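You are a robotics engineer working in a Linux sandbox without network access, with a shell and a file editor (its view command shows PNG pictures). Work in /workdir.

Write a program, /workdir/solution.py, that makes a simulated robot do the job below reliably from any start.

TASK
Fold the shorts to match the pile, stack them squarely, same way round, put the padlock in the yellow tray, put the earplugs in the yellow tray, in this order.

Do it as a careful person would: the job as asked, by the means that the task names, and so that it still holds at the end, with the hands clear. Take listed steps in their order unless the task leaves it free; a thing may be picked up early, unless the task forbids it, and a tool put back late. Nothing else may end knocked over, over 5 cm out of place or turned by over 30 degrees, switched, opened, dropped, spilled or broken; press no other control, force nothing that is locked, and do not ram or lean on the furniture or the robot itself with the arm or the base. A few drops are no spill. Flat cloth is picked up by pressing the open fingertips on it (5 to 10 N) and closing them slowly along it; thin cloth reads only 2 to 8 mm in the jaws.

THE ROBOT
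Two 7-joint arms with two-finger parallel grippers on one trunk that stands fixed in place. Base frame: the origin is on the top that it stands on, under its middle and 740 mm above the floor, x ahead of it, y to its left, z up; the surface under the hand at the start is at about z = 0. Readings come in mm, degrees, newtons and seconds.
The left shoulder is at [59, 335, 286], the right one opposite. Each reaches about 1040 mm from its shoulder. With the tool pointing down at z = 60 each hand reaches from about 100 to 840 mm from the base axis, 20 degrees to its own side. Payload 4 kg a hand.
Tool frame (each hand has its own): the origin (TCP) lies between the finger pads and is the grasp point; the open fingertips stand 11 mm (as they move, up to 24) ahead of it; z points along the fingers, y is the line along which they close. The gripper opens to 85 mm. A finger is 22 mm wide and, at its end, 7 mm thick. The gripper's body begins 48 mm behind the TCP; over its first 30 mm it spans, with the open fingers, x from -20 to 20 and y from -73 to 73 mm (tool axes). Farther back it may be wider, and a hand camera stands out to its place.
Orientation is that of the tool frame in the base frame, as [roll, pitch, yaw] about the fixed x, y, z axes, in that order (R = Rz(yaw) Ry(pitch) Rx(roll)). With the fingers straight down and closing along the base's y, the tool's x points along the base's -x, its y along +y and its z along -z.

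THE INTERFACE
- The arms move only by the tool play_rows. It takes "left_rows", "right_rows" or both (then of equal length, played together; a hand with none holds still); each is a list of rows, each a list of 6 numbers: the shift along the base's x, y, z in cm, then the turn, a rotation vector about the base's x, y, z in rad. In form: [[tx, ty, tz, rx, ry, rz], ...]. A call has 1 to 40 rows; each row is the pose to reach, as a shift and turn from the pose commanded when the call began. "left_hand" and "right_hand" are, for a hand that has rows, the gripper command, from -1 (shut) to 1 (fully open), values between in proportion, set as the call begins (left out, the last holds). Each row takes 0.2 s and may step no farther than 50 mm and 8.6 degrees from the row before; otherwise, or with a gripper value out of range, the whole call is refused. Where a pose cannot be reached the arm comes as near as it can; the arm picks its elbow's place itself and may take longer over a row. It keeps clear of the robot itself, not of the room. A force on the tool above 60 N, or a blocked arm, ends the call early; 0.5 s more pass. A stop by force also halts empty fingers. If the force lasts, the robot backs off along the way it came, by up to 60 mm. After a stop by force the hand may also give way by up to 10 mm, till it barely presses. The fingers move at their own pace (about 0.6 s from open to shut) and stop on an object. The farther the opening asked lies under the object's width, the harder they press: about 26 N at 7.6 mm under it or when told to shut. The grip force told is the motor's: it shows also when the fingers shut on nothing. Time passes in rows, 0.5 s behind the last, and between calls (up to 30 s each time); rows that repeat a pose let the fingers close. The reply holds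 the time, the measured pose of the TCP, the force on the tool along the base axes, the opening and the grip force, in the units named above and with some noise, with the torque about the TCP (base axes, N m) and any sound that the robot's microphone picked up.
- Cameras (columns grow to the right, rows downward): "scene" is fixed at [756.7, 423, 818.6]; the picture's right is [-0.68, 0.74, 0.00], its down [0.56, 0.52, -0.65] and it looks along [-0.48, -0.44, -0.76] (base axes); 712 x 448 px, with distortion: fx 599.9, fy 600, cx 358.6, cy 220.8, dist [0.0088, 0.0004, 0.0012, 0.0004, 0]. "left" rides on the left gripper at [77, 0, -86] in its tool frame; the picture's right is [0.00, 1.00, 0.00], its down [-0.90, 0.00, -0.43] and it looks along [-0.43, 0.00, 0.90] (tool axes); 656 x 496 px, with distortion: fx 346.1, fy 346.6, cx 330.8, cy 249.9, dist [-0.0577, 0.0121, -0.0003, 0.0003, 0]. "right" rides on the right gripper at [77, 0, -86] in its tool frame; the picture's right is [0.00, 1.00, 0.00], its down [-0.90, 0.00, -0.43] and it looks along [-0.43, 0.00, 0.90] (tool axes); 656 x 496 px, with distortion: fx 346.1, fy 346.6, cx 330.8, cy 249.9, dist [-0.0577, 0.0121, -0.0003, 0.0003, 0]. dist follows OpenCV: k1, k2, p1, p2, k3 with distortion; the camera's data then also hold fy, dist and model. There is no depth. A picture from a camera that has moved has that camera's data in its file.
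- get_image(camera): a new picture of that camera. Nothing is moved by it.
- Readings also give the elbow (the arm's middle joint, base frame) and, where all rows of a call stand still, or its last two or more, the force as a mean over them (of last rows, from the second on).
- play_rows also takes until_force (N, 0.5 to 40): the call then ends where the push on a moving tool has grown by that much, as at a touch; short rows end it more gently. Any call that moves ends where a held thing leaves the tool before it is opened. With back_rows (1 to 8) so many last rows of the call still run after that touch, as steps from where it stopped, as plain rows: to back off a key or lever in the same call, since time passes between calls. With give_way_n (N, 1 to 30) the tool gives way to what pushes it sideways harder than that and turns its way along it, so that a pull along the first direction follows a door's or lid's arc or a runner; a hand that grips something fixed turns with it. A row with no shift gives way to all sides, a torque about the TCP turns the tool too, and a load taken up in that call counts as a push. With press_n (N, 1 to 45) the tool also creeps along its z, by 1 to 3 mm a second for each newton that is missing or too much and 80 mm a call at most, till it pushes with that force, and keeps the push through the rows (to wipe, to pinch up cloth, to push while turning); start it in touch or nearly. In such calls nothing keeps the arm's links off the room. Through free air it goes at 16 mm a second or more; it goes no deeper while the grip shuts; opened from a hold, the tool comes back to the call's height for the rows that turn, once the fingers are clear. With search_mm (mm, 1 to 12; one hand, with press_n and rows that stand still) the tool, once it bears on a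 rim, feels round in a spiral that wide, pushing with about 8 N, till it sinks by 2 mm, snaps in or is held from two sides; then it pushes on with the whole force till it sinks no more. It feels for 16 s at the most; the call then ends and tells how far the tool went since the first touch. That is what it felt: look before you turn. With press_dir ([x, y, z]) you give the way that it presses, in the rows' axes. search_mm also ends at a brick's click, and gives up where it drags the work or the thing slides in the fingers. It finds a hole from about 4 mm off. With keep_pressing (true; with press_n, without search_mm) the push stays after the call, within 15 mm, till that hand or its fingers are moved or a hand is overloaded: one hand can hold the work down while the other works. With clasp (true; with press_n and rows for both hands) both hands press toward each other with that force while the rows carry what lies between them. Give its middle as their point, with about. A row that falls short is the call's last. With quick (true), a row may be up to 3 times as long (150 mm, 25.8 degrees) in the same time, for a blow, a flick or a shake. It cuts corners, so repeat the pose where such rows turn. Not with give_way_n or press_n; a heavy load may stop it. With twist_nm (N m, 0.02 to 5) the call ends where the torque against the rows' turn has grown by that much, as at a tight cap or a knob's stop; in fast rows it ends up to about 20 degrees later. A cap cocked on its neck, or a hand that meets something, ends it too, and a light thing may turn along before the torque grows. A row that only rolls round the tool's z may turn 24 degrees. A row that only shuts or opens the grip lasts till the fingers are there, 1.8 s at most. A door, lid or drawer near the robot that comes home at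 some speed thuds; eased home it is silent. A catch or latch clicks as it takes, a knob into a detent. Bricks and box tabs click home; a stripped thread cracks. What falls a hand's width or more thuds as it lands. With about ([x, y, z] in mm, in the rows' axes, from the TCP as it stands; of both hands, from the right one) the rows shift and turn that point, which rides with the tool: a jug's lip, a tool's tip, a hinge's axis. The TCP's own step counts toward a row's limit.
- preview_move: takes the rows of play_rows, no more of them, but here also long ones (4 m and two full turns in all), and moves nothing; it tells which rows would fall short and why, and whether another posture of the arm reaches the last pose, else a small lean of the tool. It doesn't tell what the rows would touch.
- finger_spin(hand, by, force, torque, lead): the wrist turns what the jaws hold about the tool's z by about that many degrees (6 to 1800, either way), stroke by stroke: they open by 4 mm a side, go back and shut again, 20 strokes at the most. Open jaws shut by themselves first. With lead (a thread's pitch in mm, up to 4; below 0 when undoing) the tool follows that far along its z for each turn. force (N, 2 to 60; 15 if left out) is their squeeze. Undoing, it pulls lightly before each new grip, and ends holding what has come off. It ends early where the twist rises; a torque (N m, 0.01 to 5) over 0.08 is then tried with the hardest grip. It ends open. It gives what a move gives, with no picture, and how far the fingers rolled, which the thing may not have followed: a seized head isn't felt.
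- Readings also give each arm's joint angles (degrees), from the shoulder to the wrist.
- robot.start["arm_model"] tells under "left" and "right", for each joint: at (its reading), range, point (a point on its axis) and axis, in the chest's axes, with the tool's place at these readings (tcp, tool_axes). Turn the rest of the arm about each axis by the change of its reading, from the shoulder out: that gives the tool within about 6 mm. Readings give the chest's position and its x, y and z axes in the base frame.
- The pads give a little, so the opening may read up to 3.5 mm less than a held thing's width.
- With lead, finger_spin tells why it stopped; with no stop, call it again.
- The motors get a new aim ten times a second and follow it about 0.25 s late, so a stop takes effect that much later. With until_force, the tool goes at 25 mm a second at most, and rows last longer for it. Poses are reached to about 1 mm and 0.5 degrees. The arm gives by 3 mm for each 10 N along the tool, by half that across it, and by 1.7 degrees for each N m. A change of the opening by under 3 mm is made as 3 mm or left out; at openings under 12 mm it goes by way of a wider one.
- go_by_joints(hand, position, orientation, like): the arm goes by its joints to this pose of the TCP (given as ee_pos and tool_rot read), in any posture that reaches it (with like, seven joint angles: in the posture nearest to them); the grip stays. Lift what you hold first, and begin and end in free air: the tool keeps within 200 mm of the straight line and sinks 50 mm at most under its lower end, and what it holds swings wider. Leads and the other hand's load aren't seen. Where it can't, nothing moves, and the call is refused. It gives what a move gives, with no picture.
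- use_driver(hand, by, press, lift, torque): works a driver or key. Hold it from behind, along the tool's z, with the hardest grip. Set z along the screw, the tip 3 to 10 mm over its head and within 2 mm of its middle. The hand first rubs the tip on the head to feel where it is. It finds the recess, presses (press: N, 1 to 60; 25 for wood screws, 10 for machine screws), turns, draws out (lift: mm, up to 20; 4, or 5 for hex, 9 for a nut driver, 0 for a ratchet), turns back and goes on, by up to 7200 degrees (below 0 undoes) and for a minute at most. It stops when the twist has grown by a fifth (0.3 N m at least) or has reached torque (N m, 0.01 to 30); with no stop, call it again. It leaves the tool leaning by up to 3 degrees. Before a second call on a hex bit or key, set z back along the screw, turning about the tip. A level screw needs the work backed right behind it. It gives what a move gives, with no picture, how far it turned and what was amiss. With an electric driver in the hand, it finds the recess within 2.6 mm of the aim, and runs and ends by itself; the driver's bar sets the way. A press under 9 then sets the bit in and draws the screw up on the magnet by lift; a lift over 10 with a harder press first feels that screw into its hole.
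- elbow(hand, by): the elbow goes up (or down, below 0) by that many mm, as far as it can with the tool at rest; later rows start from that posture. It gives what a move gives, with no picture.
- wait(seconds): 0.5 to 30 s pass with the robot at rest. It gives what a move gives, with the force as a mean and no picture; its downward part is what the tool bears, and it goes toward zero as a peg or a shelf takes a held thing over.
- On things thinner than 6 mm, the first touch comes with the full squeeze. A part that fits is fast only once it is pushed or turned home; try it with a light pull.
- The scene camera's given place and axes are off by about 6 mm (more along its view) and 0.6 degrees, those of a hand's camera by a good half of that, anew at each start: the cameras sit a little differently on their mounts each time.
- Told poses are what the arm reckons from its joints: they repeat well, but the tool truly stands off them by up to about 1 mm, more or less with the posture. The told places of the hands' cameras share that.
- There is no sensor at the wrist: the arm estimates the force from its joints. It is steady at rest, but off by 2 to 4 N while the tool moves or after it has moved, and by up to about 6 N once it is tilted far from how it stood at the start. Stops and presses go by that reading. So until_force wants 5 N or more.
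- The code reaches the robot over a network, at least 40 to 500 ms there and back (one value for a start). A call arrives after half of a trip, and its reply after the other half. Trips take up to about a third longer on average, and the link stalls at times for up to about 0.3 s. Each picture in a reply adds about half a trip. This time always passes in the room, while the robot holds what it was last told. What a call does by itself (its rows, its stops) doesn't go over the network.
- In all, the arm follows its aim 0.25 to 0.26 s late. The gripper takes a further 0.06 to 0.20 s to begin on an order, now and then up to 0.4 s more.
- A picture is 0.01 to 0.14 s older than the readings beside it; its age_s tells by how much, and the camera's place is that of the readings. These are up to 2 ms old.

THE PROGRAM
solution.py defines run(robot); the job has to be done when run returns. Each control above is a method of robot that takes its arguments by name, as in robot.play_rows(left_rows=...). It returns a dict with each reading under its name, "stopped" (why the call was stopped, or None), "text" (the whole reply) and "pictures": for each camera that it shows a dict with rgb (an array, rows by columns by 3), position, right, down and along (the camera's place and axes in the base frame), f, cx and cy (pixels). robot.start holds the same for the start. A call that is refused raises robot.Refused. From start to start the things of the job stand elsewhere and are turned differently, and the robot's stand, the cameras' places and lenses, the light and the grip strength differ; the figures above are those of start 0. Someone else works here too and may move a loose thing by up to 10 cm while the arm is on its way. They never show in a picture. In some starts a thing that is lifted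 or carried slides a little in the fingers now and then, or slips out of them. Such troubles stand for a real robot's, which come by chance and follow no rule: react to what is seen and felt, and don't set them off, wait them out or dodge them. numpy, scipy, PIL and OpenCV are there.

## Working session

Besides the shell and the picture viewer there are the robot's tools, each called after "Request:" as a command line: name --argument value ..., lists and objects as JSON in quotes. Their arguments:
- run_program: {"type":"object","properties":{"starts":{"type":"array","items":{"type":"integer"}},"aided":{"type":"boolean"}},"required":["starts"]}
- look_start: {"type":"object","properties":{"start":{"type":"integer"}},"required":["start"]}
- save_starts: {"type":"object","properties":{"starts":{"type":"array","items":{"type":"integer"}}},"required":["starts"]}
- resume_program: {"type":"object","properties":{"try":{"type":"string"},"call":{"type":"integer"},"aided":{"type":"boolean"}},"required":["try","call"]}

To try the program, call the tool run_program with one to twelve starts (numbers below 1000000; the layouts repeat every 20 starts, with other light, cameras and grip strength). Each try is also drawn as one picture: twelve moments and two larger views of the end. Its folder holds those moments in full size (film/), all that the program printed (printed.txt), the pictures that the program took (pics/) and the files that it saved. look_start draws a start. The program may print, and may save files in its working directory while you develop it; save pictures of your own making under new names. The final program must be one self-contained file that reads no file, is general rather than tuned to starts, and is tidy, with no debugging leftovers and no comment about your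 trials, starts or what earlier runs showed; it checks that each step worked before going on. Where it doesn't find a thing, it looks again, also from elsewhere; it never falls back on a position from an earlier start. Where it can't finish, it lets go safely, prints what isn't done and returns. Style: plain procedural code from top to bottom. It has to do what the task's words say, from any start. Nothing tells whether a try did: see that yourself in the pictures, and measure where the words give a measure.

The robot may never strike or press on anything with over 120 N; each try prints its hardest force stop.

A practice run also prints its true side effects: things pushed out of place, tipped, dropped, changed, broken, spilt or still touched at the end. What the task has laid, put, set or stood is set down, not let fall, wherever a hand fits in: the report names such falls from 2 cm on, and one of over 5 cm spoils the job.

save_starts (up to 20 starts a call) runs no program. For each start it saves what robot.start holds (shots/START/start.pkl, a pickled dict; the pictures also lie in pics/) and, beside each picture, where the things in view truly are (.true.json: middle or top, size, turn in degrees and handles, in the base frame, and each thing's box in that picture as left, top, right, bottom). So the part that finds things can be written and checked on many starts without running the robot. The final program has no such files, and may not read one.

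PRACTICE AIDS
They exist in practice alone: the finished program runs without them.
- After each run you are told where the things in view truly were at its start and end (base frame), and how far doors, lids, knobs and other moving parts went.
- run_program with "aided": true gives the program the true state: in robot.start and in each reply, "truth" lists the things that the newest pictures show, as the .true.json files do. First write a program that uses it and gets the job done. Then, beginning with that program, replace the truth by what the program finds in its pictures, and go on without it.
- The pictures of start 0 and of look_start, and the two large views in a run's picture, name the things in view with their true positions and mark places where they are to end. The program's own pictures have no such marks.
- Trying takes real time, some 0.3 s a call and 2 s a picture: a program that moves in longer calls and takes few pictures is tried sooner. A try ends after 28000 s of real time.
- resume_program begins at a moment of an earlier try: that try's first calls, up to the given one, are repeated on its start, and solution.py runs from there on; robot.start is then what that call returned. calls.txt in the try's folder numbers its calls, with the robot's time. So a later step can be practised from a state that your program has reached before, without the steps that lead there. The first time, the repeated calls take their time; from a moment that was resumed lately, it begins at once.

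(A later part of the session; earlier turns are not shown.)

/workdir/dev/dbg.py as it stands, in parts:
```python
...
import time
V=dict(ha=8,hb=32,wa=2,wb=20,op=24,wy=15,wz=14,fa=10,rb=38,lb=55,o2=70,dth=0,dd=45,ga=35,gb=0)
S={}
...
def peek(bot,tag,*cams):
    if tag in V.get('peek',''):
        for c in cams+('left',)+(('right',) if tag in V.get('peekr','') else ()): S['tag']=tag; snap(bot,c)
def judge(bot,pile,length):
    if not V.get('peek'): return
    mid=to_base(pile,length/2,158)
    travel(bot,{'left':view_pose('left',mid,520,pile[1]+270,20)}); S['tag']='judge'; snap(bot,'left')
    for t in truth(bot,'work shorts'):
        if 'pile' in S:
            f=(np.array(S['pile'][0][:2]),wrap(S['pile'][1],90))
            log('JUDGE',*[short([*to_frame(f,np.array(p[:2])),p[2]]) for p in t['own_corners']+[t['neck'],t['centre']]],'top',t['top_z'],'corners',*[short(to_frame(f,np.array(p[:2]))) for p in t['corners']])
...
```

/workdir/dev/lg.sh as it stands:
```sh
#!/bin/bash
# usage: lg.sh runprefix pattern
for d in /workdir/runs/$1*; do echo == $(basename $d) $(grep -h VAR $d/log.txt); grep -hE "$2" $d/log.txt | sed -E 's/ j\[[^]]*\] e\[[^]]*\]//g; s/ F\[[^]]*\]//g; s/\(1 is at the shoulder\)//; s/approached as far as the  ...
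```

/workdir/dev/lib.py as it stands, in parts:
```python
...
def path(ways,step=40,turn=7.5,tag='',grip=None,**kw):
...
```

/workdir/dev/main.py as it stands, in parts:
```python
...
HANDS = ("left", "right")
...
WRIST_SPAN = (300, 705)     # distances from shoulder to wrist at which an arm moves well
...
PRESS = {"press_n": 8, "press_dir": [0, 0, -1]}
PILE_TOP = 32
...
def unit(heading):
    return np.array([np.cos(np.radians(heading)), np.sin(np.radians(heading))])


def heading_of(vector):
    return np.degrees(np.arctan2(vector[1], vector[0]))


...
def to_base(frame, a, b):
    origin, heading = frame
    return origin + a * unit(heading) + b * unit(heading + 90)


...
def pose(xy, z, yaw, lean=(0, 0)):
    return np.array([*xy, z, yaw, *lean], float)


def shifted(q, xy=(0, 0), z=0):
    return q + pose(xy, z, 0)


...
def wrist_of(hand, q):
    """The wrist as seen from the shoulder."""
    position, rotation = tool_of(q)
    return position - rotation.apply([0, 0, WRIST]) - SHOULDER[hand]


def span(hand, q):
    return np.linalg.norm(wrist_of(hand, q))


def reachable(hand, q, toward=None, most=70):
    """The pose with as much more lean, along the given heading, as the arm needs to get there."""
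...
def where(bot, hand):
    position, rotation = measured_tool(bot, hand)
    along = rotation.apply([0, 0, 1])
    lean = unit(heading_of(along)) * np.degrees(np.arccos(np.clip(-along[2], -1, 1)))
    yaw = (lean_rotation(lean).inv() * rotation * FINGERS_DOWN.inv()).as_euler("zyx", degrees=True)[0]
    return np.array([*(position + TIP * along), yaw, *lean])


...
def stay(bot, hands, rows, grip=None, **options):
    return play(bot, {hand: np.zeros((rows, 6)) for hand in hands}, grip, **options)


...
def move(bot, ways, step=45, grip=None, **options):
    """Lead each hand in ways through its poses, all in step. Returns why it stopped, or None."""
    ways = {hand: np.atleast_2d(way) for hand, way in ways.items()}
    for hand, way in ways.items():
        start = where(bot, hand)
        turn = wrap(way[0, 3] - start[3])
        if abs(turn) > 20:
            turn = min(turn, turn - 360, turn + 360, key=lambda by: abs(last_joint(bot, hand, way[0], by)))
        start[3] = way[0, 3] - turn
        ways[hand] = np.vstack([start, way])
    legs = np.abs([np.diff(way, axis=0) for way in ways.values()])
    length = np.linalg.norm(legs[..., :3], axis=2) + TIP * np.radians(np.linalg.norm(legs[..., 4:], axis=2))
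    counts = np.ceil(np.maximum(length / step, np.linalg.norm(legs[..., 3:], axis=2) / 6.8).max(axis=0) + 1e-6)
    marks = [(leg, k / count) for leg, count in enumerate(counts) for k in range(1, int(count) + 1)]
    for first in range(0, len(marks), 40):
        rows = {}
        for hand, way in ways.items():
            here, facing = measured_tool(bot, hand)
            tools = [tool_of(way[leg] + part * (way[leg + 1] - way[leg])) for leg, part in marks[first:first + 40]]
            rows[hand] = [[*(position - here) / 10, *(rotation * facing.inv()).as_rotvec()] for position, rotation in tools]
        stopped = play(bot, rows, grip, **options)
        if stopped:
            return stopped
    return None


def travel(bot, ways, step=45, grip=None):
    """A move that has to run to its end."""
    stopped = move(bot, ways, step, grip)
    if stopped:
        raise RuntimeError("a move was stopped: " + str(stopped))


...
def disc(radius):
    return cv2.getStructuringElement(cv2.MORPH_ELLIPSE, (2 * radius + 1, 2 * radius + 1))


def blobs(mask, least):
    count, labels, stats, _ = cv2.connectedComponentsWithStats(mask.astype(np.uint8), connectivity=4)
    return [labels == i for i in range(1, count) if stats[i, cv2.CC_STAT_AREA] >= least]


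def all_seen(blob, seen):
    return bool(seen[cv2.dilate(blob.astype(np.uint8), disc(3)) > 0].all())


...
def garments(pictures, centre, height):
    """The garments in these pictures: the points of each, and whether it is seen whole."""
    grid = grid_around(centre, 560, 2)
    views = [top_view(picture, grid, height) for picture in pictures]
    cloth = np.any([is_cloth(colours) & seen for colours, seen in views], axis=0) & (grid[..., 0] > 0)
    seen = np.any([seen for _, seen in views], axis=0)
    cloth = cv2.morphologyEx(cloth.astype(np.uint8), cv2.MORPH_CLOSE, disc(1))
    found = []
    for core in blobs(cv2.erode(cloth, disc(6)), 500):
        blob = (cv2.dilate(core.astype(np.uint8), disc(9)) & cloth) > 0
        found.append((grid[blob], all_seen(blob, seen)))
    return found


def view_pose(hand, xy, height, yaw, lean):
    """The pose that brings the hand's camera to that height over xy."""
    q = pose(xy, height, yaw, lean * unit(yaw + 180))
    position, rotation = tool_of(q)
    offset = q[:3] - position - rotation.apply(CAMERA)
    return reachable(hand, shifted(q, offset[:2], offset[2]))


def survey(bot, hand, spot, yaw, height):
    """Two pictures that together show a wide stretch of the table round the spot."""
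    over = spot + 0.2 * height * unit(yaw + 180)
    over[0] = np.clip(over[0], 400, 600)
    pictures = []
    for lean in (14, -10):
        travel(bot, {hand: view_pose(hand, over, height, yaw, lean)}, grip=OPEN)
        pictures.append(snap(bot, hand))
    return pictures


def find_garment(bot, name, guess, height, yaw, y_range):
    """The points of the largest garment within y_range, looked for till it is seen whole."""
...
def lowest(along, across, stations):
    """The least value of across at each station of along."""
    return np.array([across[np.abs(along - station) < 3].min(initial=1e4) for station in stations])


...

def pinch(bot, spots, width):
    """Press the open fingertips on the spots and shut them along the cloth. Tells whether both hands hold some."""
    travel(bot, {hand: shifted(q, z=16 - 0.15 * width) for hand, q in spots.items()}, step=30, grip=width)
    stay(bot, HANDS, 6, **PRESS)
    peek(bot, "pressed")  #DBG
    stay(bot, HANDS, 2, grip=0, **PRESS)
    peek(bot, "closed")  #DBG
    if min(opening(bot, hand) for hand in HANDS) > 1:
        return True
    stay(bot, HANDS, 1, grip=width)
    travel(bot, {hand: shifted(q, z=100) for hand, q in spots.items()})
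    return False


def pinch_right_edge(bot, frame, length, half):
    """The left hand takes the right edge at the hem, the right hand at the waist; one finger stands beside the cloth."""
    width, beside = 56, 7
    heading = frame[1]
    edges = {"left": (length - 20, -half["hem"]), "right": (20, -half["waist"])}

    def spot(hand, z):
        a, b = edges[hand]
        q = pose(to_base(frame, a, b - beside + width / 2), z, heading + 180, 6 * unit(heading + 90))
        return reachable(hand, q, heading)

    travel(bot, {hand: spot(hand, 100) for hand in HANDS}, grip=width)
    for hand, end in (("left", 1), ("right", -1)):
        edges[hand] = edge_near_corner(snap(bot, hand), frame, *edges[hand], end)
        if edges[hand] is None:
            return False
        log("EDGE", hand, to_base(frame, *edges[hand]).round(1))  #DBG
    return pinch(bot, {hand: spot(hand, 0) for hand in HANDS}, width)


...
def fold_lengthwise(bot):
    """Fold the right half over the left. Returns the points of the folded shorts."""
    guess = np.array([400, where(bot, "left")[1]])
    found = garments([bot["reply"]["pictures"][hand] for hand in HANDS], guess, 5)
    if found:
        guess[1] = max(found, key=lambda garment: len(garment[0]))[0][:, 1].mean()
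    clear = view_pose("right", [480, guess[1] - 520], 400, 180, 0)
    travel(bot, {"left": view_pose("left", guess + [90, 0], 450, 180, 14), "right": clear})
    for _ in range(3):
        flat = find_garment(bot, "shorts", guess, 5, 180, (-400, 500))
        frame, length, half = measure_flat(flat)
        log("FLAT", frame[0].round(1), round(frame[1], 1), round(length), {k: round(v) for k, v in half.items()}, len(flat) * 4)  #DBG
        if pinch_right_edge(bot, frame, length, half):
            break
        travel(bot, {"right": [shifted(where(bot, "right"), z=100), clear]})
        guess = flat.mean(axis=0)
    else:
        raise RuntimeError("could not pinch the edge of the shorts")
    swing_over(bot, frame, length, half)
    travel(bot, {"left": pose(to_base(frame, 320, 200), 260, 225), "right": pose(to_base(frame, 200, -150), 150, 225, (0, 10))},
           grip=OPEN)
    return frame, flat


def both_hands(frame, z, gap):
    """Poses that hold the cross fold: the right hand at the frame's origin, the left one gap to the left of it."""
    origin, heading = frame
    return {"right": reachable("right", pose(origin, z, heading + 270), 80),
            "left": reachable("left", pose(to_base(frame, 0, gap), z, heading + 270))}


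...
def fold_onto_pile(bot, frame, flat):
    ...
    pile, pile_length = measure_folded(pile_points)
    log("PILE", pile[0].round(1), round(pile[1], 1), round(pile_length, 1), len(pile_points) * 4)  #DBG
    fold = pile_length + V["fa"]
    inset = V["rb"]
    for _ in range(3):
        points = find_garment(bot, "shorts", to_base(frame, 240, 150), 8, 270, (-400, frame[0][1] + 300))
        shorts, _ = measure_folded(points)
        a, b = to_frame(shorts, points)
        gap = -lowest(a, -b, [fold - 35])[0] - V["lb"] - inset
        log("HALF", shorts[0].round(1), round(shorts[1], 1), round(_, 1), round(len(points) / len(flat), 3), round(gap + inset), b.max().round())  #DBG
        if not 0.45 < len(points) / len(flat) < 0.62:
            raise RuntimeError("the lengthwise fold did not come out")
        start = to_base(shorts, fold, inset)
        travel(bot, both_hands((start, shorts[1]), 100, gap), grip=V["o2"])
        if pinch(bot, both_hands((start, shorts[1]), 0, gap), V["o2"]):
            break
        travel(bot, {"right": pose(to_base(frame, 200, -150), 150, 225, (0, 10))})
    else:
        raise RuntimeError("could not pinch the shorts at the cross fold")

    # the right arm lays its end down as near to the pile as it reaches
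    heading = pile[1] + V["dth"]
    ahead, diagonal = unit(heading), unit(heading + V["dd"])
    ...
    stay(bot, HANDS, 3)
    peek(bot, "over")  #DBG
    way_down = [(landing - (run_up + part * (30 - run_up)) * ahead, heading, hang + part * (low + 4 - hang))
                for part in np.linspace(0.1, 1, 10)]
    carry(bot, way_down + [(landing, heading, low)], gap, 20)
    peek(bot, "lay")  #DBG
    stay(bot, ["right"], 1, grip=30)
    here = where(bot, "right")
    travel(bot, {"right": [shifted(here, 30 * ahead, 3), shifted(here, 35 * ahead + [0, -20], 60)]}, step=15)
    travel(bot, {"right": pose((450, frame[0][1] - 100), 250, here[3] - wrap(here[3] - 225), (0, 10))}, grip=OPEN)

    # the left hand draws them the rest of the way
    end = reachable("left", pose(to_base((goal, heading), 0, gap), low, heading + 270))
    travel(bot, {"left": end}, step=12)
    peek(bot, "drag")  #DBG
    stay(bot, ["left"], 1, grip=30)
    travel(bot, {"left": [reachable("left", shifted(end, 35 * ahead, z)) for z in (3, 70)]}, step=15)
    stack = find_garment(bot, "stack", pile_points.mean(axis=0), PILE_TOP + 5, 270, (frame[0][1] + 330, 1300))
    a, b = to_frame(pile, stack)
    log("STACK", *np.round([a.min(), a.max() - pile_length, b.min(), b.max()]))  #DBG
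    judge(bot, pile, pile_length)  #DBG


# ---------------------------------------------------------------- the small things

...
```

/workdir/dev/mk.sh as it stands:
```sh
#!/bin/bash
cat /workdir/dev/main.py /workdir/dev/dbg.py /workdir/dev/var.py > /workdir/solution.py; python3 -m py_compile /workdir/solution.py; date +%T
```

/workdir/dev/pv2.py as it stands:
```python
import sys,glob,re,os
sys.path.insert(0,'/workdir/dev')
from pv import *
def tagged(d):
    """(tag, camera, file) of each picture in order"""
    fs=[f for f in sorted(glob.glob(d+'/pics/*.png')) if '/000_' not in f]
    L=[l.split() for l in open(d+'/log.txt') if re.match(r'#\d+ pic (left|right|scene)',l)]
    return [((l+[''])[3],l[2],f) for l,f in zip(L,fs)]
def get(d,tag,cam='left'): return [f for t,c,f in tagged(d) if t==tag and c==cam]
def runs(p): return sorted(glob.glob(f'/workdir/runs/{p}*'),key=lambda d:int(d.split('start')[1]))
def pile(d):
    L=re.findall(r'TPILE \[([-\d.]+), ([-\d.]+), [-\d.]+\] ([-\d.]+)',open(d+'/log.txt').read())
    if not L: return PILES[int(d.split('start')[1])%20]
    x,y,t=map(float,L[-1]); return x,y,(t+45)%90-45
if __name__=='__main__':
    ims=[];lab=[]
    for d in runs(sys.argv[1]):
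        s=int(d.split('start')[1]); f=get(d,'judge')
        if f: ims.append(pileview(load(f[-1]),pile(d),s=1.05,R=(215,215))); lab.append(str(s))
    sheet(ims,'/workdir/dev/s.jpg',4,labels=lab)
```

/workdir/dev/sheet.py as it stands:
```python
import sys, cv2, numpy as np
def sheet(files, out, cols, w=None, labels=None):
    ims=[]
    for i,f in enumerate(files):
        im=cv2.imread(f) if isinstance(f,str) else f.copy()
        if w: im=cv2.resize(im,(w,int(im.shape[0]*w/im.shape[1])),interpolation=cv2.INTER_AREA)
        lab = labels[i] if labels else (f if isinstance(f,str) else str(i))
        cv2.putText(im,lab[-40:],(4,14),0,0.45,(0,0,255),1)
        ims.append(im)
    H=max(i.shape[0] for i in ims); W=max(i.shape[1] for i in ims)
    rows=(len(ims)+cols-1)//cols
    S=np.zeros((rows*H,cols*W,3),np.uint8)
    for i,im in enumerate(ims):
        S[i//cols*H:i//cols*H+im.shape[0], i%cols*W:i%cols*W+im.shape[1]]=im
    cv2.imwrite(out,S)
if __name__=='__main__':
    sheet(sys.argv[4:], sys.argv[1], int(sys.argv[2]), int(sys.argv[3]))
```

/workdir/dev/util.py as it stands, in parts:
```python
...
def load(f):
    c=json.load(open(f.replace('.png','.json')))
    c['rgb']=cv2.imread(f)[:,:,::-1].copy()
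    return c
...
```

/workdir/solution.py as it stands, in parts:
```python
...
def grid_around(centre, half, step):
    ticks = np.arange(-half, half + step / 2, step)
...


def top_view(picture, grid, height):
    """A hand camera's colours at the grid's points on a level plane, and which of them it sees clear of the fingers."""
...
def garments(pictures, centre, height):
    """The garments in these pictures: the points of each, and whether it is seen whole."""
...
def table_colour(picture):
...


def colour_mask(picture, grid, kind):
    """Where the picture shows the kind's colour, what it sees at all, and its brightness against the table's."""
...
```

View /workdir/dev/s.jpg

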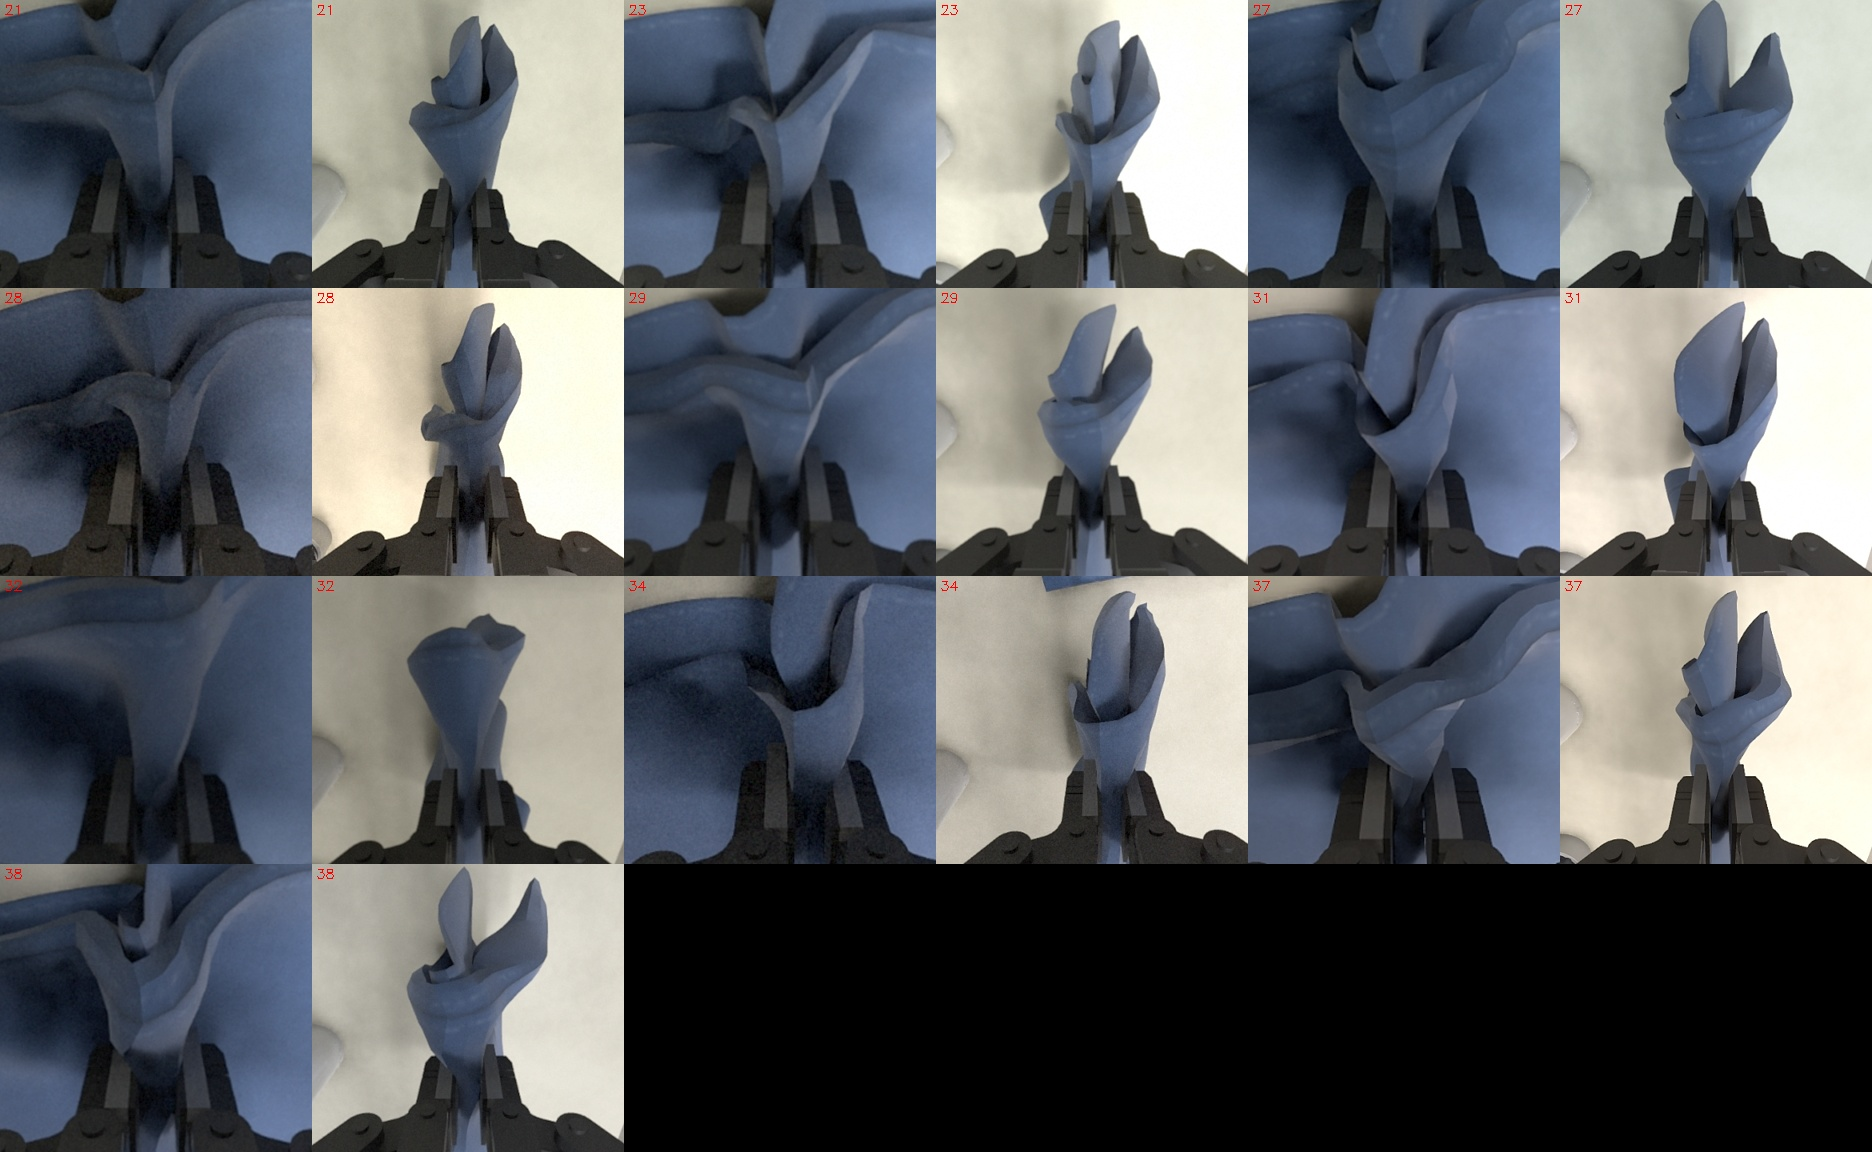

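```bash
cd /workdir; f(){ sed -E 's/ F\[[^]]*\]//g; s/ g[0-9.]+//g' | cut -c1-260; }; echo 24; grep -vE "TOBJ|TPILE" runs/013_start24/log.txt | sed -n '3,26p' | f; echo 27; grep -E "pinch|EDGE" runs/013_start27/log.txt | head -8 | f; echo 28; awk '/THING padlock/{p=1} /THING earplugs/{p=0} p' runs/013_start28/log.txt | grep -v "pic " | head -14| f; echo 20;  grep survey runs/013_start20/log.txt | tail -4 | f; python3 dev/sheet.py dev/s.jpg 4 450 $(ls runs/013_start20/pics/*_left.png | tail -2) $(ls runs/013_start21/pics/*_left.png | tail -2)
```

```text
24
   TRUTH [372,145,3] [[610,-172,7],[610,462,7],[130,343,7],[131,-50,11]] 19 [130,145,2]
#1 t6.2 fold_lengthwise l [441.6,140.4,326.0] [-180,14,0] o85.1 j[33,6,1,94,8,68,-34] e[100,310,704] | r [403.0,-380.2,291.2] [-180,0,0] o85.1 j[11,5,22,100,-2,75,11] e[102,-327,704]
#2 t7.1 survey l [441.5,140.3,324.6] [180,14,0] o85.1 j[33,6,1,94,7,68,-34] e[102,309,704]
#3 pic left 
#4 t8.7 survey l [395.7,140.3,356.9] [180,-10,0] o85.1 j[27,17,2,74,-5,98,-25] e[170,279,688]
#5 pic left 
FLAT [127.  146.1] 0.0 478 {'waist': 192, 'hem': 312} 244888
#6 t11.9 pinch_right_edge l [585.0,-145.5,99.8] [-180,11,6] o56.4 j[50,63,8,36,5,77,-48] e[304,45,475] | r [146.0,-26.0,99.2] [180,0,6] o56.0 j[62,16,-12,131,3,28,-76] e[118,-232,691]
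#7 pic left 
EDGE left [ 587.  -171.9]
#8 pic right 
EDGE right [149.  -47.9]
#9 t13.7 pinch l [587.2,-150.6,7.0] [180,10,6] o56.4 j[50,70,8,37,5,70,-49] e[320,30,426] | r [149.5,-26.0,8.2] [180,-5,6] o56.0 j[56,33,-13,135,2,9,-69] e[191,-146,641]
#10 t15.6 pinch l [587.3,-154.9,-0.1] [180,10,5] o57.6 j[50,71,7,38,4,68,-49] e[321,29,423] | r [149.8,-26.5,0.7] [180,-5,6] o56.8 j[57,34,-12,135,2,8,-69] e[192,-136,634]
#11 pic left pressed
   TRUTH [372,145,2] [[610,-172,5],[610,463,5],[130,344,6],[131,-50,10]] 17 [130,145,2]
#12 t18.9 pinch l [588.3,-154.9,4.3] [180,11,5] o0.0 j[50,70,8,38,5,69,-49] e[320,30,426] | r [150.7,-24.7,3.6] [180,-5,7] o3.6 j[56,34,-13,135,2,8,-69] e[194,-141,636]
#13 pic left closed
   TRUTH [372,145,2] [[607,-168,2],[609,463,4],[130,342,6],[136,-26,12]] 22 [130,144,2]
#14 t21.3 pinch l [587.8,-154.6,4.5] [180,11,6] o56.0 j[50,70,8,38,5,69,-49] e[320,30,426] | r [151.0,-24.7,4.0] [180,-5,7] o56.0 j[56,34,-13,135,2,8,-69] e[193,-141,637]
#15 t22.6 pinch l [585.5,-146.7,90.3] [180,10,6] o56.0 j[49,66,8,32,5,80,-47] e[314,41,458] | r [147.2,-28.5,97.0] [-180,-5,6] o56.0 j[50,18,-20,130,-2,29,-66] e[145,-236,686]
#16 t32.2 fold_lengthwise r [326.5,-272.8,262.0] [71,-2,2] o56.0 j[127,-52,58,114,40,96,175] e[266,-588,547]
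#17 t33.4 fold_lengthwise r [337.9,-291.2,267.5] [90,-1,2] o56.0 j[141,-69,44,112,46,118,175] e[367,-571,442] right hand out of reach, approached as far as the arm can: row 3 (row 3: joint 6, 7 at its end (1 is at the shoulder); short by 4.0 mm and 2.0 degrees
#18 t36.3 survey l [424.6,146.0,325.3] [-180,14,0] o85.1 j[40,4,8,96,8,68,-35] e[86,315,706]
27
#6 t13.2 pinch_right_edge l [584.5,-3.3,101.2] [180,0,6] o56.4 j[33,55,-5,54,9,76,-38] e[350,148,530] | r [142.1,118.4,99.8] [180,0,6] o56.0 j[59,32,-29,106,22,41,-100] e[180,-143,643]
EDGE left [584.4 -22.3]
EDGE right [146.6  98.6]
#9 t16.2 pinch l [583.7,-1.4,5.8] [179,0,6] o56.4 j[33,61,-4,59,10,65,-39] e[370,134,491] | r [144.5,120.2,8.7] [-180,0,6] o56.0 j[63,42,-22,110,31,28,-106] e[192,-83,600]
#10 t18.1 pinch l [583.6,-4.6,-1.5] [179,0,6] o57.2 j[33,61,-4,59,10,63,-39] e[373,133,488] | r [145.0,120.4,0.2] [-180,0,6] o56.4 j[64,43,-22,110,31,27,-106] e[192,-76,594]
#12 t24.4 pinch l [586.4,-4.1,2.5] [180,0,6] o0.0 j[33,61,-4,59,10,64,-40] e[372,133,488] | r [145.6,122.9,4.7] [-180,0,6] o3.2 j[63,43,-22,110,30,27,-106] e[193,-79,597]
#14 t27.0 pinch l [586.1,-4.3,2.9] [180,0,6] o56.4 j[33,61,-4,58,10,64,-40] e[371,132,489] | r [146.2,123.5,5.8] [-180,0,6] o56.0 j[63,42,-22,110,30,27,-106] e[194,-81,598]
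#15 t28.3 pinch l [581.9,1.4,92.9] [180,0,6] o56.4 j[33,54,-4,56,9,74,-38] e[349,149,530] | r [145.3,115.6,94.1] [-180,0,6] o56.0 j[58,33,-29,107,23,40,-99] e[184,-143,641]
28
THING padlock [ 598.1 -269. ] 315 [31. 36.] TRAY [ 376. -293.] 180 [146. 114.]
#68 t98.2 pick_up r [598.2,-268.9,48.3] [135,0,0] o54.3 j[36,55,55,86,-48,64,-16] e[349,-133,520]
#70 t100.7 pick_up r [598.3,-268.4,2.8] [135,0,0] o54.3 j[34,59,51,87,-51,60,-14] e[365,-135,498]
#71 t102.2 pick_up r [598.3,-268.2,3.1] [135,0,0] o38.0 j[34,59,51,87,-51,60,-14] e[365,-135,498]
#72 t103.4 pick_up r [597.7,-269.6,39.2] [135,0,0] o38.0 j[35,56,54,86,-49,64,-15] e[353,-135,515]
#73 t108.0 put_in_tray r [404.9,-309.8,39.2] [-90,0,0] o38.0 j[17,30,19,125,-20,28,107] e[263,-273,650]
   TOBJ padlock [405.0, -290.0, 44.0] 0.0 0
TRAYAT 0.88 0.1184995737425405
#75 t109.1 let_go r [404.8,-309.9,38.8] [-90,0,0] o48.1 j[17,30,19,125,-20,28,107] e[263,-273,650]
#76 t110.3 let_go r [404.2,-310.2,110.5] [-90,0,0] o48.1 j[23,20,26,121,-13,41,101] e[199,-277,679]
#77 t113.7 close_look r [351.5,-308.9,120.6] [180,0,0] o85.1 j[46,16,52,129,-20,42,19] e[151,-245,688]
   TOBJ padlock [411.0, -308.0, 13.0] -6.0 0
THING padlock [ 406.3 -321.6] 444 [30. 33.] TRAY [ 376. -293.] 180 [146. 114.]
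#79 t114.8 close_look r [329.4,-293.2,190.9] [180,0,0] o85.1 j[61,2,56,125,-2,54,-4] e[74,-319,706]
20
#28 t47.3 survey l [452.8,777.3,326.3] [-90,0,14] o85.1 j[-36,32,16,57,1,81,-42] e[240,465,640]
#30 t49.1 survey l [453.3,731.1,355.3] [-90,3,-7] o85.1 j[-47,41,10,34,-14,109,-40] e[246,537,600]
#32 t50.8 survey l [399.8,748.4,326.4] [-90,0,14] o85.1 j[-35,23,16,72,3,75,-41] e[193,432,671]
#34 t52.5 survey l [399.7,703.2,355.7] [-90,0,-10] o85.1 j[-47,35,12,46,-13,108,-36] e[221,508,632]
```

View /workdir/dev/s.jpg

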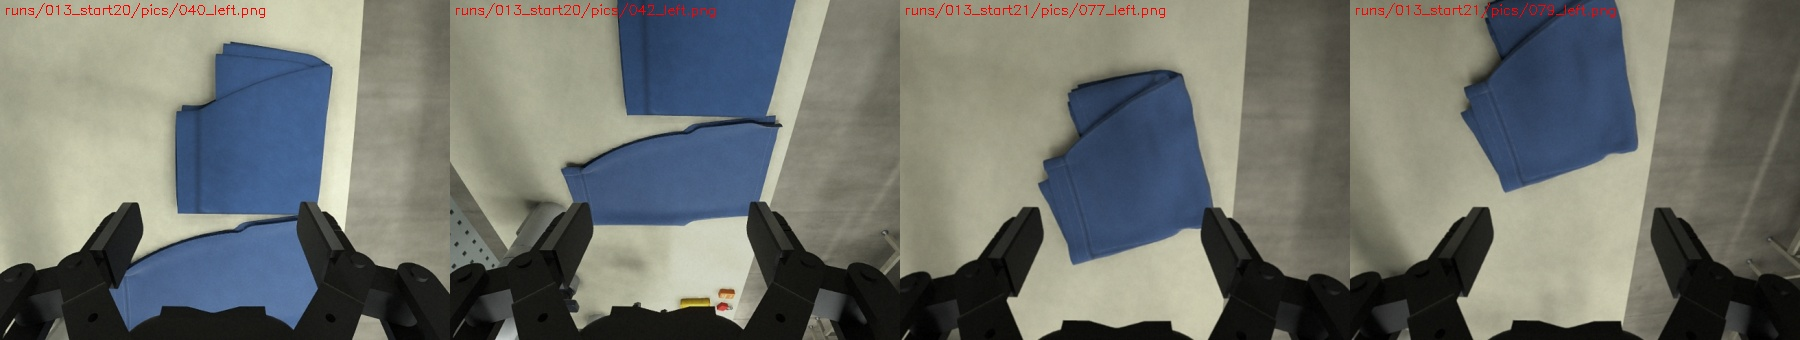

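```bash
cd /workdir; grep -h TRAYAT runs/013_*/log.txt | tr '\n' ';'; echo; grep -hE "THING" runs/013_*/log.txt | cut -c1-110 | head -12; cat > dev/off.py <<'E'
import sys,glob,json,pickle
sys.path.insert(0,'/workdir/dev'); sys.path.insert(0,'/workdir')
import solution as s, numpy as np, cv2
from pv2 import *
s.log=print
def L(f):
    c=load(f)
    for k in('position','right','down','along'): c[k]=np.array(c[k])
    return c
E
python3 - <<'E'
exec(open('/workdir/dev/off.py').read())
fs=sorted(glob.glob('runs/013_start21/pics/*_left.png'))[-2:]
P=[L(f) for f in fs]; c=np.array([440,800.])
grid=s.grid_around(c,560,2); ims=[]
for p in P:
    col,seen=s.top_view(p,grid,37); im=col[:,:,::-1].astype('u1').copy(); im[~seen]//=3; ims.append(im[130:430,130:430])
print([(len(a),b) for a,b in s.garments(P,c,37)])
f=[f for f in sorted(glob.glob('runs/013_start28/pics/*_right.png'))]
import re
T=tagged('runs/013_start28'); 
for f in f[-14:]:
    p=L(f)
    if 130<p['position'][2]<160 and p['position'][0]<430:
        grid=s.grid_around([376,-293],150,1); m,seen,_=s.colour_mask(p,grid,s.TRAY); col,_=s.top_view(p,grid,25); print(s.table_colour(p))
        ims+=[col[:,:,::-1].astype('u1').copy(),np.dstack([m*255]*3).astype('u1')]
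sheet(ims,'dev/s.jpg',6)
E
```

```text
TRAYAT 0.94 0.0;TRAYAT 0.62 0.0;TRAYAT 0.93 0.0;TRAYAT 0.67 0.0;TRAYAT 0.88 0.1184995737425405;TRAYAT 0.82 0.0;TRAYAT 0.93 0.012393493415956624;TRAYAT 0.77 0.0017261219792865361;TRAYAT 0.93 0.0;TRAYAT 0.79 0.0;TRAYAT 0.94 0.0;TRAYAT 0.83 0.0;TRAYAT 0.94 0.0;TRAYAT 0.65 0.0;TRAYAT 0.92 0.0;TRAYAT 0.81 0.0;TRAYAT 0.96 0.0;TRAYAT 0.67 0.0;
THING padlock [ 557.3 -243.2] 159 [33. 38.] TRAY [ 378.  -190.5] 180 [152. 117.]
THING padlock [ 403.7 -166.7] 450 [32. 36.] TRAY [ 378.  -190.5] 180 [152. 117.]
THING earplugs [ 540.  -171.5] 176 [56. 37.] TRAY [ 378. -191.] 180 [152. 117.]
THING earplugs [ 347.7 -185.2] 90 [57. 38.] TRAY [ 378. -191.] 180 [152. 117.]
THING padlock [ 574. -224.] 225 [32. 37.] TRAY [379. -96.] 180 [150. 116.]
THING padlock [405.4 -79.8] 270 [31. 36.] TRAY [379. -96.] 180 [150. 116.]
THING earplugs [ 582.4 -117.1] 10 [56. 37.] TRAY [379. -96.] 180 [150. 116.]
THING earplugs [350.  -96.1] 90 [57. 38.] TRAY [379. -96.] 180 [150. 116.]
THING padlock [ 598.1 -269. ] 315 [31. 36.] TRAY [ 376. -293.] 180 [146. 114.]
THING padlock [ 406.3 -321.6] 444 [30. 33.] TRAY [ 376. -293.] 180 [146. 114.]
THING earplugs [ 509.3 -264.7] 170 [54. 36.] TRAY [ 376. -293.] 0 [146. 114.]
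THING earplugs [ 343.  -285.5] 90 [61. 37.] TRAY [ 376. -293.] 0 [146. 114.]
[(19255, False)]
[255. 255. 250.]
[255. 255. 253.]
```

View /workdir/dev/s.jpg

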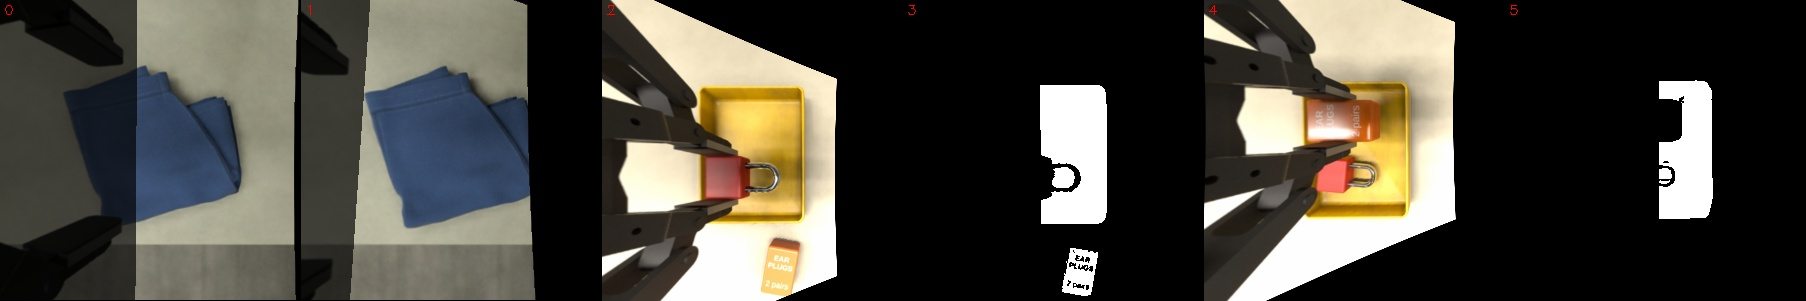

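```bash
cd /workdir; python3 - <<'E'
s=open('dev/main.py').read()
def rep(a,b,n=1):
    global s
    assert s.count(a)>=1,a
    s=s.replace(a,b)
rep('''    ways = {hand: np.atleast_2d(way) for hand, way in ways.items()}
    for hand, way in ways.items():
        start = where(bot, hand)
''','''    ways = {hand: np.array(way, ndmin=2) for hand, way in ways.items()}
    for hand, way in ways.items():
        way[:, 3] = np.unwrap(way[:, 3], period=360)
        start = where(bot, hand)
''')
rep(s[s.index('    cloth = cv2.morphologyEx(cloth.astype'):s.index('def view_pose')],'''    cloth = cv2.morphologyEx(cloth.astype(np.uint8), cv2.MORPH_CLOSE, disc(1))
    # garments that touch are told apart by their broad cores
    cores = blobs(cv2.distanceTransform(cloth, cv2.DIST_L2, 5) > 27, 100)
    distances = [cv2.distanceTransform((~core).astype(np.uint8), cv2.DIST_L2, 5) for core in cores]
    found = []
    for distance in distances:
        blob = max(blobs((cloth > 0) & (distance < 60) & (distance <= np.min(distances, axis=0)), 1), key=np.sum)
        found.append((grid[blob], all_seen(blob, seen)))
    return found


''')
rep('''    """The pose that brings the hand's camera to that height over xy."""''','''    """The pose that brings the hand's camera to that height over xy, or as near as the arm reaches."""''')
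rep('''    return reachable(hand, shifted(q, offset[:2], offset[2]))
''','''    q = shifted(q, offset[:2], offset[2])
    while span(hand, q) > WRIST_SPAN[1]:
        q = shifted(q, -5 * unit(heading_of(wrist_of(hand, q))))
    return q
''')
rep('for lean in (14, -10):','for lean in (16, -10):')
rep('view_pose("left", guess + [90, 0], 450, 180, 14)','view_pose("left", guess + [90, 0], 450, 180, 16)')
rep('width, beside = 56, 7','width, beside = 66, {"left": 5, "right": 8}')
rep('b - beside + width / 2','b - beside[hand] + width / 2')
# pinch with variants
rep('''def pinch(bot, spots, width):''','''def pinch(bot, spots, width, force=8, again=False):''')
rep('''    stay(bot, HANDS, 6, **PRESS)
    peek(bot, "pressed")  #DBG
    stay(bot, HANDS, 2, grip=0, **PRESS)
''','''    PRESS["press_n"] = force
    stay(bot, HANDS, 6, **PRESS)
    peek(bot, "pressed")  #DBG
    stay(bot, HANDS, 2, grip=0, **PRESS)
    if again:
        peek(bot, "closed")  #DBG
        travel(bot, {hand: shifted(q, z=22) for hand, q in spots.items()}, step=30)
        stay(bot, HANDS, 1, grip=again)
        travel(bot, {hand: shifted(q, z=20 - 0.15 * again) for hand, q in spots.items()}, step=30)
        stay(bot, HANDS, 6, **PRESS)
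        stay(bot, HANDS, 2, grip=0, **PRESS)
''')
rep('''    return {"right": reachable("right", pose(origin, z, heading + 270), 80),
            "left": reachable("left", pose(to_base(frame, 0, gap), z, heading + 270))}''','''    return {"right": reachable("right", pose(origin, z, heading + V["ry"], (6 if V["ry"] == 180 else 0) * unit(heading + 90)), 80),
            "left": reachable("left", pose(to_base(frame, 0, gap), z, heading + V["ly"], (-6 if V["ly"] == 180 else 0) * unit(heading + 90)))}''')
rep('''        gap = -lowest(a, -b, [fold - 35])[0] - V["lb"] - inset
''','''        gap = -lowest(a, -b, [fold - 35 if V["ly"] == 270 else fold + 8])[0] - V["lb"] - inset
''')
rep('''both_hands((start, shorts[1]), 0, gap), V["o2"]):''','''both_hands((start, shorts[1]), 0, gap), V["o2"], V["f2"], V["again"]):''')
rep('''    travel(bot, {"right": [shifted(here, 30 * ahead, 3), shifted(here, 35 * ahead + [0, -20], 60)]}, step=15)''',
'''    out = ahead if V["ry"] == 270 else unit(heading - 90)
    travel(bot, {"right": [shifted(here, 30 * out, 3), shifted(here, 35 * out + [0, -20], 60)]}, step=15)''')
rep('''gap), low, heading + 270))''','''gap), low, heading + V["ly"]))''')
rep('''    travel(bot, {"left": [reachable("left", shifted(end, 35 * ahead, z)) for z in (3, 70)]}, step=15)''',
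'''    out = 35 * ahead if V["ly"] == 270 else 25 * unit(heading + 90)
    travel(bot, {"left": [reachable("left", shifted(end, out, z)) for z in (3 if V["ly"] == 270 else 12, 70)]}, step=15)''')
rep('''    stack = find_garment(bot, "stack", pile_points.mean(axis=0), PILE_TOP + 5, 270, (frame[0][1] + 330, 1300))
''','''    judge(bot, pile, pile_length)  #DBG
    if V.get("clothonly"): return  #DBG
    stack = find_garment(bot, "stack", pile_points.mean(axis=0), PILE_TOP + 5, 270, (frame[0][1] + 330, 1300))
''')
rep('''b.max()]))  #DBG
    judge(bot, pile, pile_length)  #DBG
''','''b.max()]))  #DBG
''')
open('dev/main.py','w').write(s)
s=open('dev/dbg.py').read()
rep("V=dict(ha=8,hb=32,wa=2,wb=20,op=24,wy=15,wz=14,","V=dict(ly=270,ry=270,f2=8,again=0,ha=0,hb=34,wa=-4,wb=24,op=24,wy=15,wz=14,")
open('dev/dbg.py','w').write(s)
E
cat > dev/var.py <<'E'
def variant(lay):
    v=dict(peek='pressed closed laid hang over lay drag',clothonly=1)
    A=dict(o2=85,f2=8,lb=45); B=dict(o2=85,f2=18,lb=45); C=dict(o2=66,again=66,lb=45,ga=45,f2=10)
    D=dict(o2=80,ly=180,lb=32,dd=50,ga=25); E=dict(o2=80,ly=180,ry=180,lb=32,rb=32,dd=50,ga=25)
    v.update({0:A,12:A,9:B,18:B,3:C,1:C,8:D,14:D,7:D,11:E,4:E,19:E}[lay])
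    return v
E
dev/mk.sh; dev/lg.sh 013 'VAR' 10 >/dev/null; for d in runs/013_*; do grep VAR $d/log.txt | sed -E "s/.*'laid', //"; awk '/swing_over/{p=1} /HALF/{p=0} p' $d/log.txt | grep TRUTH | sed -n '1p;$p'; done
```

```text
19:39:12
'wy': 15, 'wz': 14}
   TRUTH [373,433,6] [[613,576,8],[604,612,3],[127,485,6],[148,464,25]] 33 [130,309,20]
   TRUTH [373,436,5] [[614,600,22],[603,615,2],[127,483,5],[144,490,25]] 25 [132,307,21]
'wy': 0, 'wz': 20, 'op': 30}
   TRUTH [372,432,7] [[618,577,19],[605,612,4],[129,488,5],[142,462,23]] 44 [130,305,17]
   TRUTH [372,432,6] [[620,585,12],[605,612,2],[128,484,4],[142,478,28]] 28 [130,300,15]
'wy': 15, 'wz': 14}
   TRUTH [373,332,6] [[622,478,13],[608,512,4],[129,391,5],[144,367,26]] 34 [130,205,16]
   TRUTH [373,332,6] [[622,480,12],[608,513,2],[129,391,5],[143,384,24]] 31 [130,201,14]
'wy': 0, 'wz': 20, 'op': 30}
'wy': 0, 'wz': 20, 'op': 30}
   TRUTH [368,431,7] [[611,569,20],[603,612,5],[127,484,5],[142,453,34]] 42 [129,310,20]
   TRUTH [367,432,6] [[611,578,15],[602,612,3],[127,479,5],[138,483,33]] 37 [129,301,16]
'wy': 25, 'wz': 12}
   TRUTH [373,232,6] [[613,368,18],[608,413,3],[130,291,5],[139,265,19]] 33 [130,102,13]
   TRUTH [373,232,6] [[618,377,17],[608,413,3],[130,291,5],[141,282,22]] 31 [130,101,13]
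'wy': 15, 'wz': 14}
   TRUTH [371,333,6] [[618,481,16],[605,512,4],[128,388,5],[143,368,28]] 41 [130,208,19]
   TRUTH [372,333,6] [[619,483,10],[605,512,3],[128,387,5],[140,383,24]] 33 [130,202,17]
'wy': 25, 'wz': 12}
   TRUTH [370,331,7] [[614,474,16],[605,512,6],[128,386,4],[140,365,18]] 36 [130,205,18]
   TRUTH [371,332,6] [[614,482,15],[605,513,3],[128,387,5],[141,383,24]] 35 [131,206,19]
'wy': 15, 'wz': 14}
   TRUTH [367,439,7] [[617,578,18],[605,612,4],[127,489,3],[133,470,27]] 38 [128,315,21]
   TRUTH [367,441,6] [[614,591,16],[605,613,2],[127,488,3],[132,494,31]] 37 [129,313,20]
'wy': 25, 'wz': 12}
   TRUTH [372,432,7] [[617,578,13],[607,612,4],[129,492,5],[144,463,24]] 43 [130,305,16]
   TRUTH [371,436,6] [[615,578,16],[608,612,2],[129,500,5],[143,491,30]] 31 [126,312,16]
'wy': 25, 'wz': 12}
   TRUTH [370,332,6] [[613,485,14],[607,513,4],[129,391,6],[136,369,27]] 35 [129,197,5]
   TRUTH [370,331,6] [[613,486,12],[607,513,3],[129,390,5],[133,380,19]] 31 [129,197,5]
'wy': 15, 'wz': 14}
   TRUTH [368,437,7] [[618,585,17],[604,612,5],[126,490,6],[135,467,24]] 37 [128,311,19]
   TRUTH [368,439,6] [[617,591,13],[604,612,2],[126,490,5],[134,489,27]] 34 [128,310,19]
```

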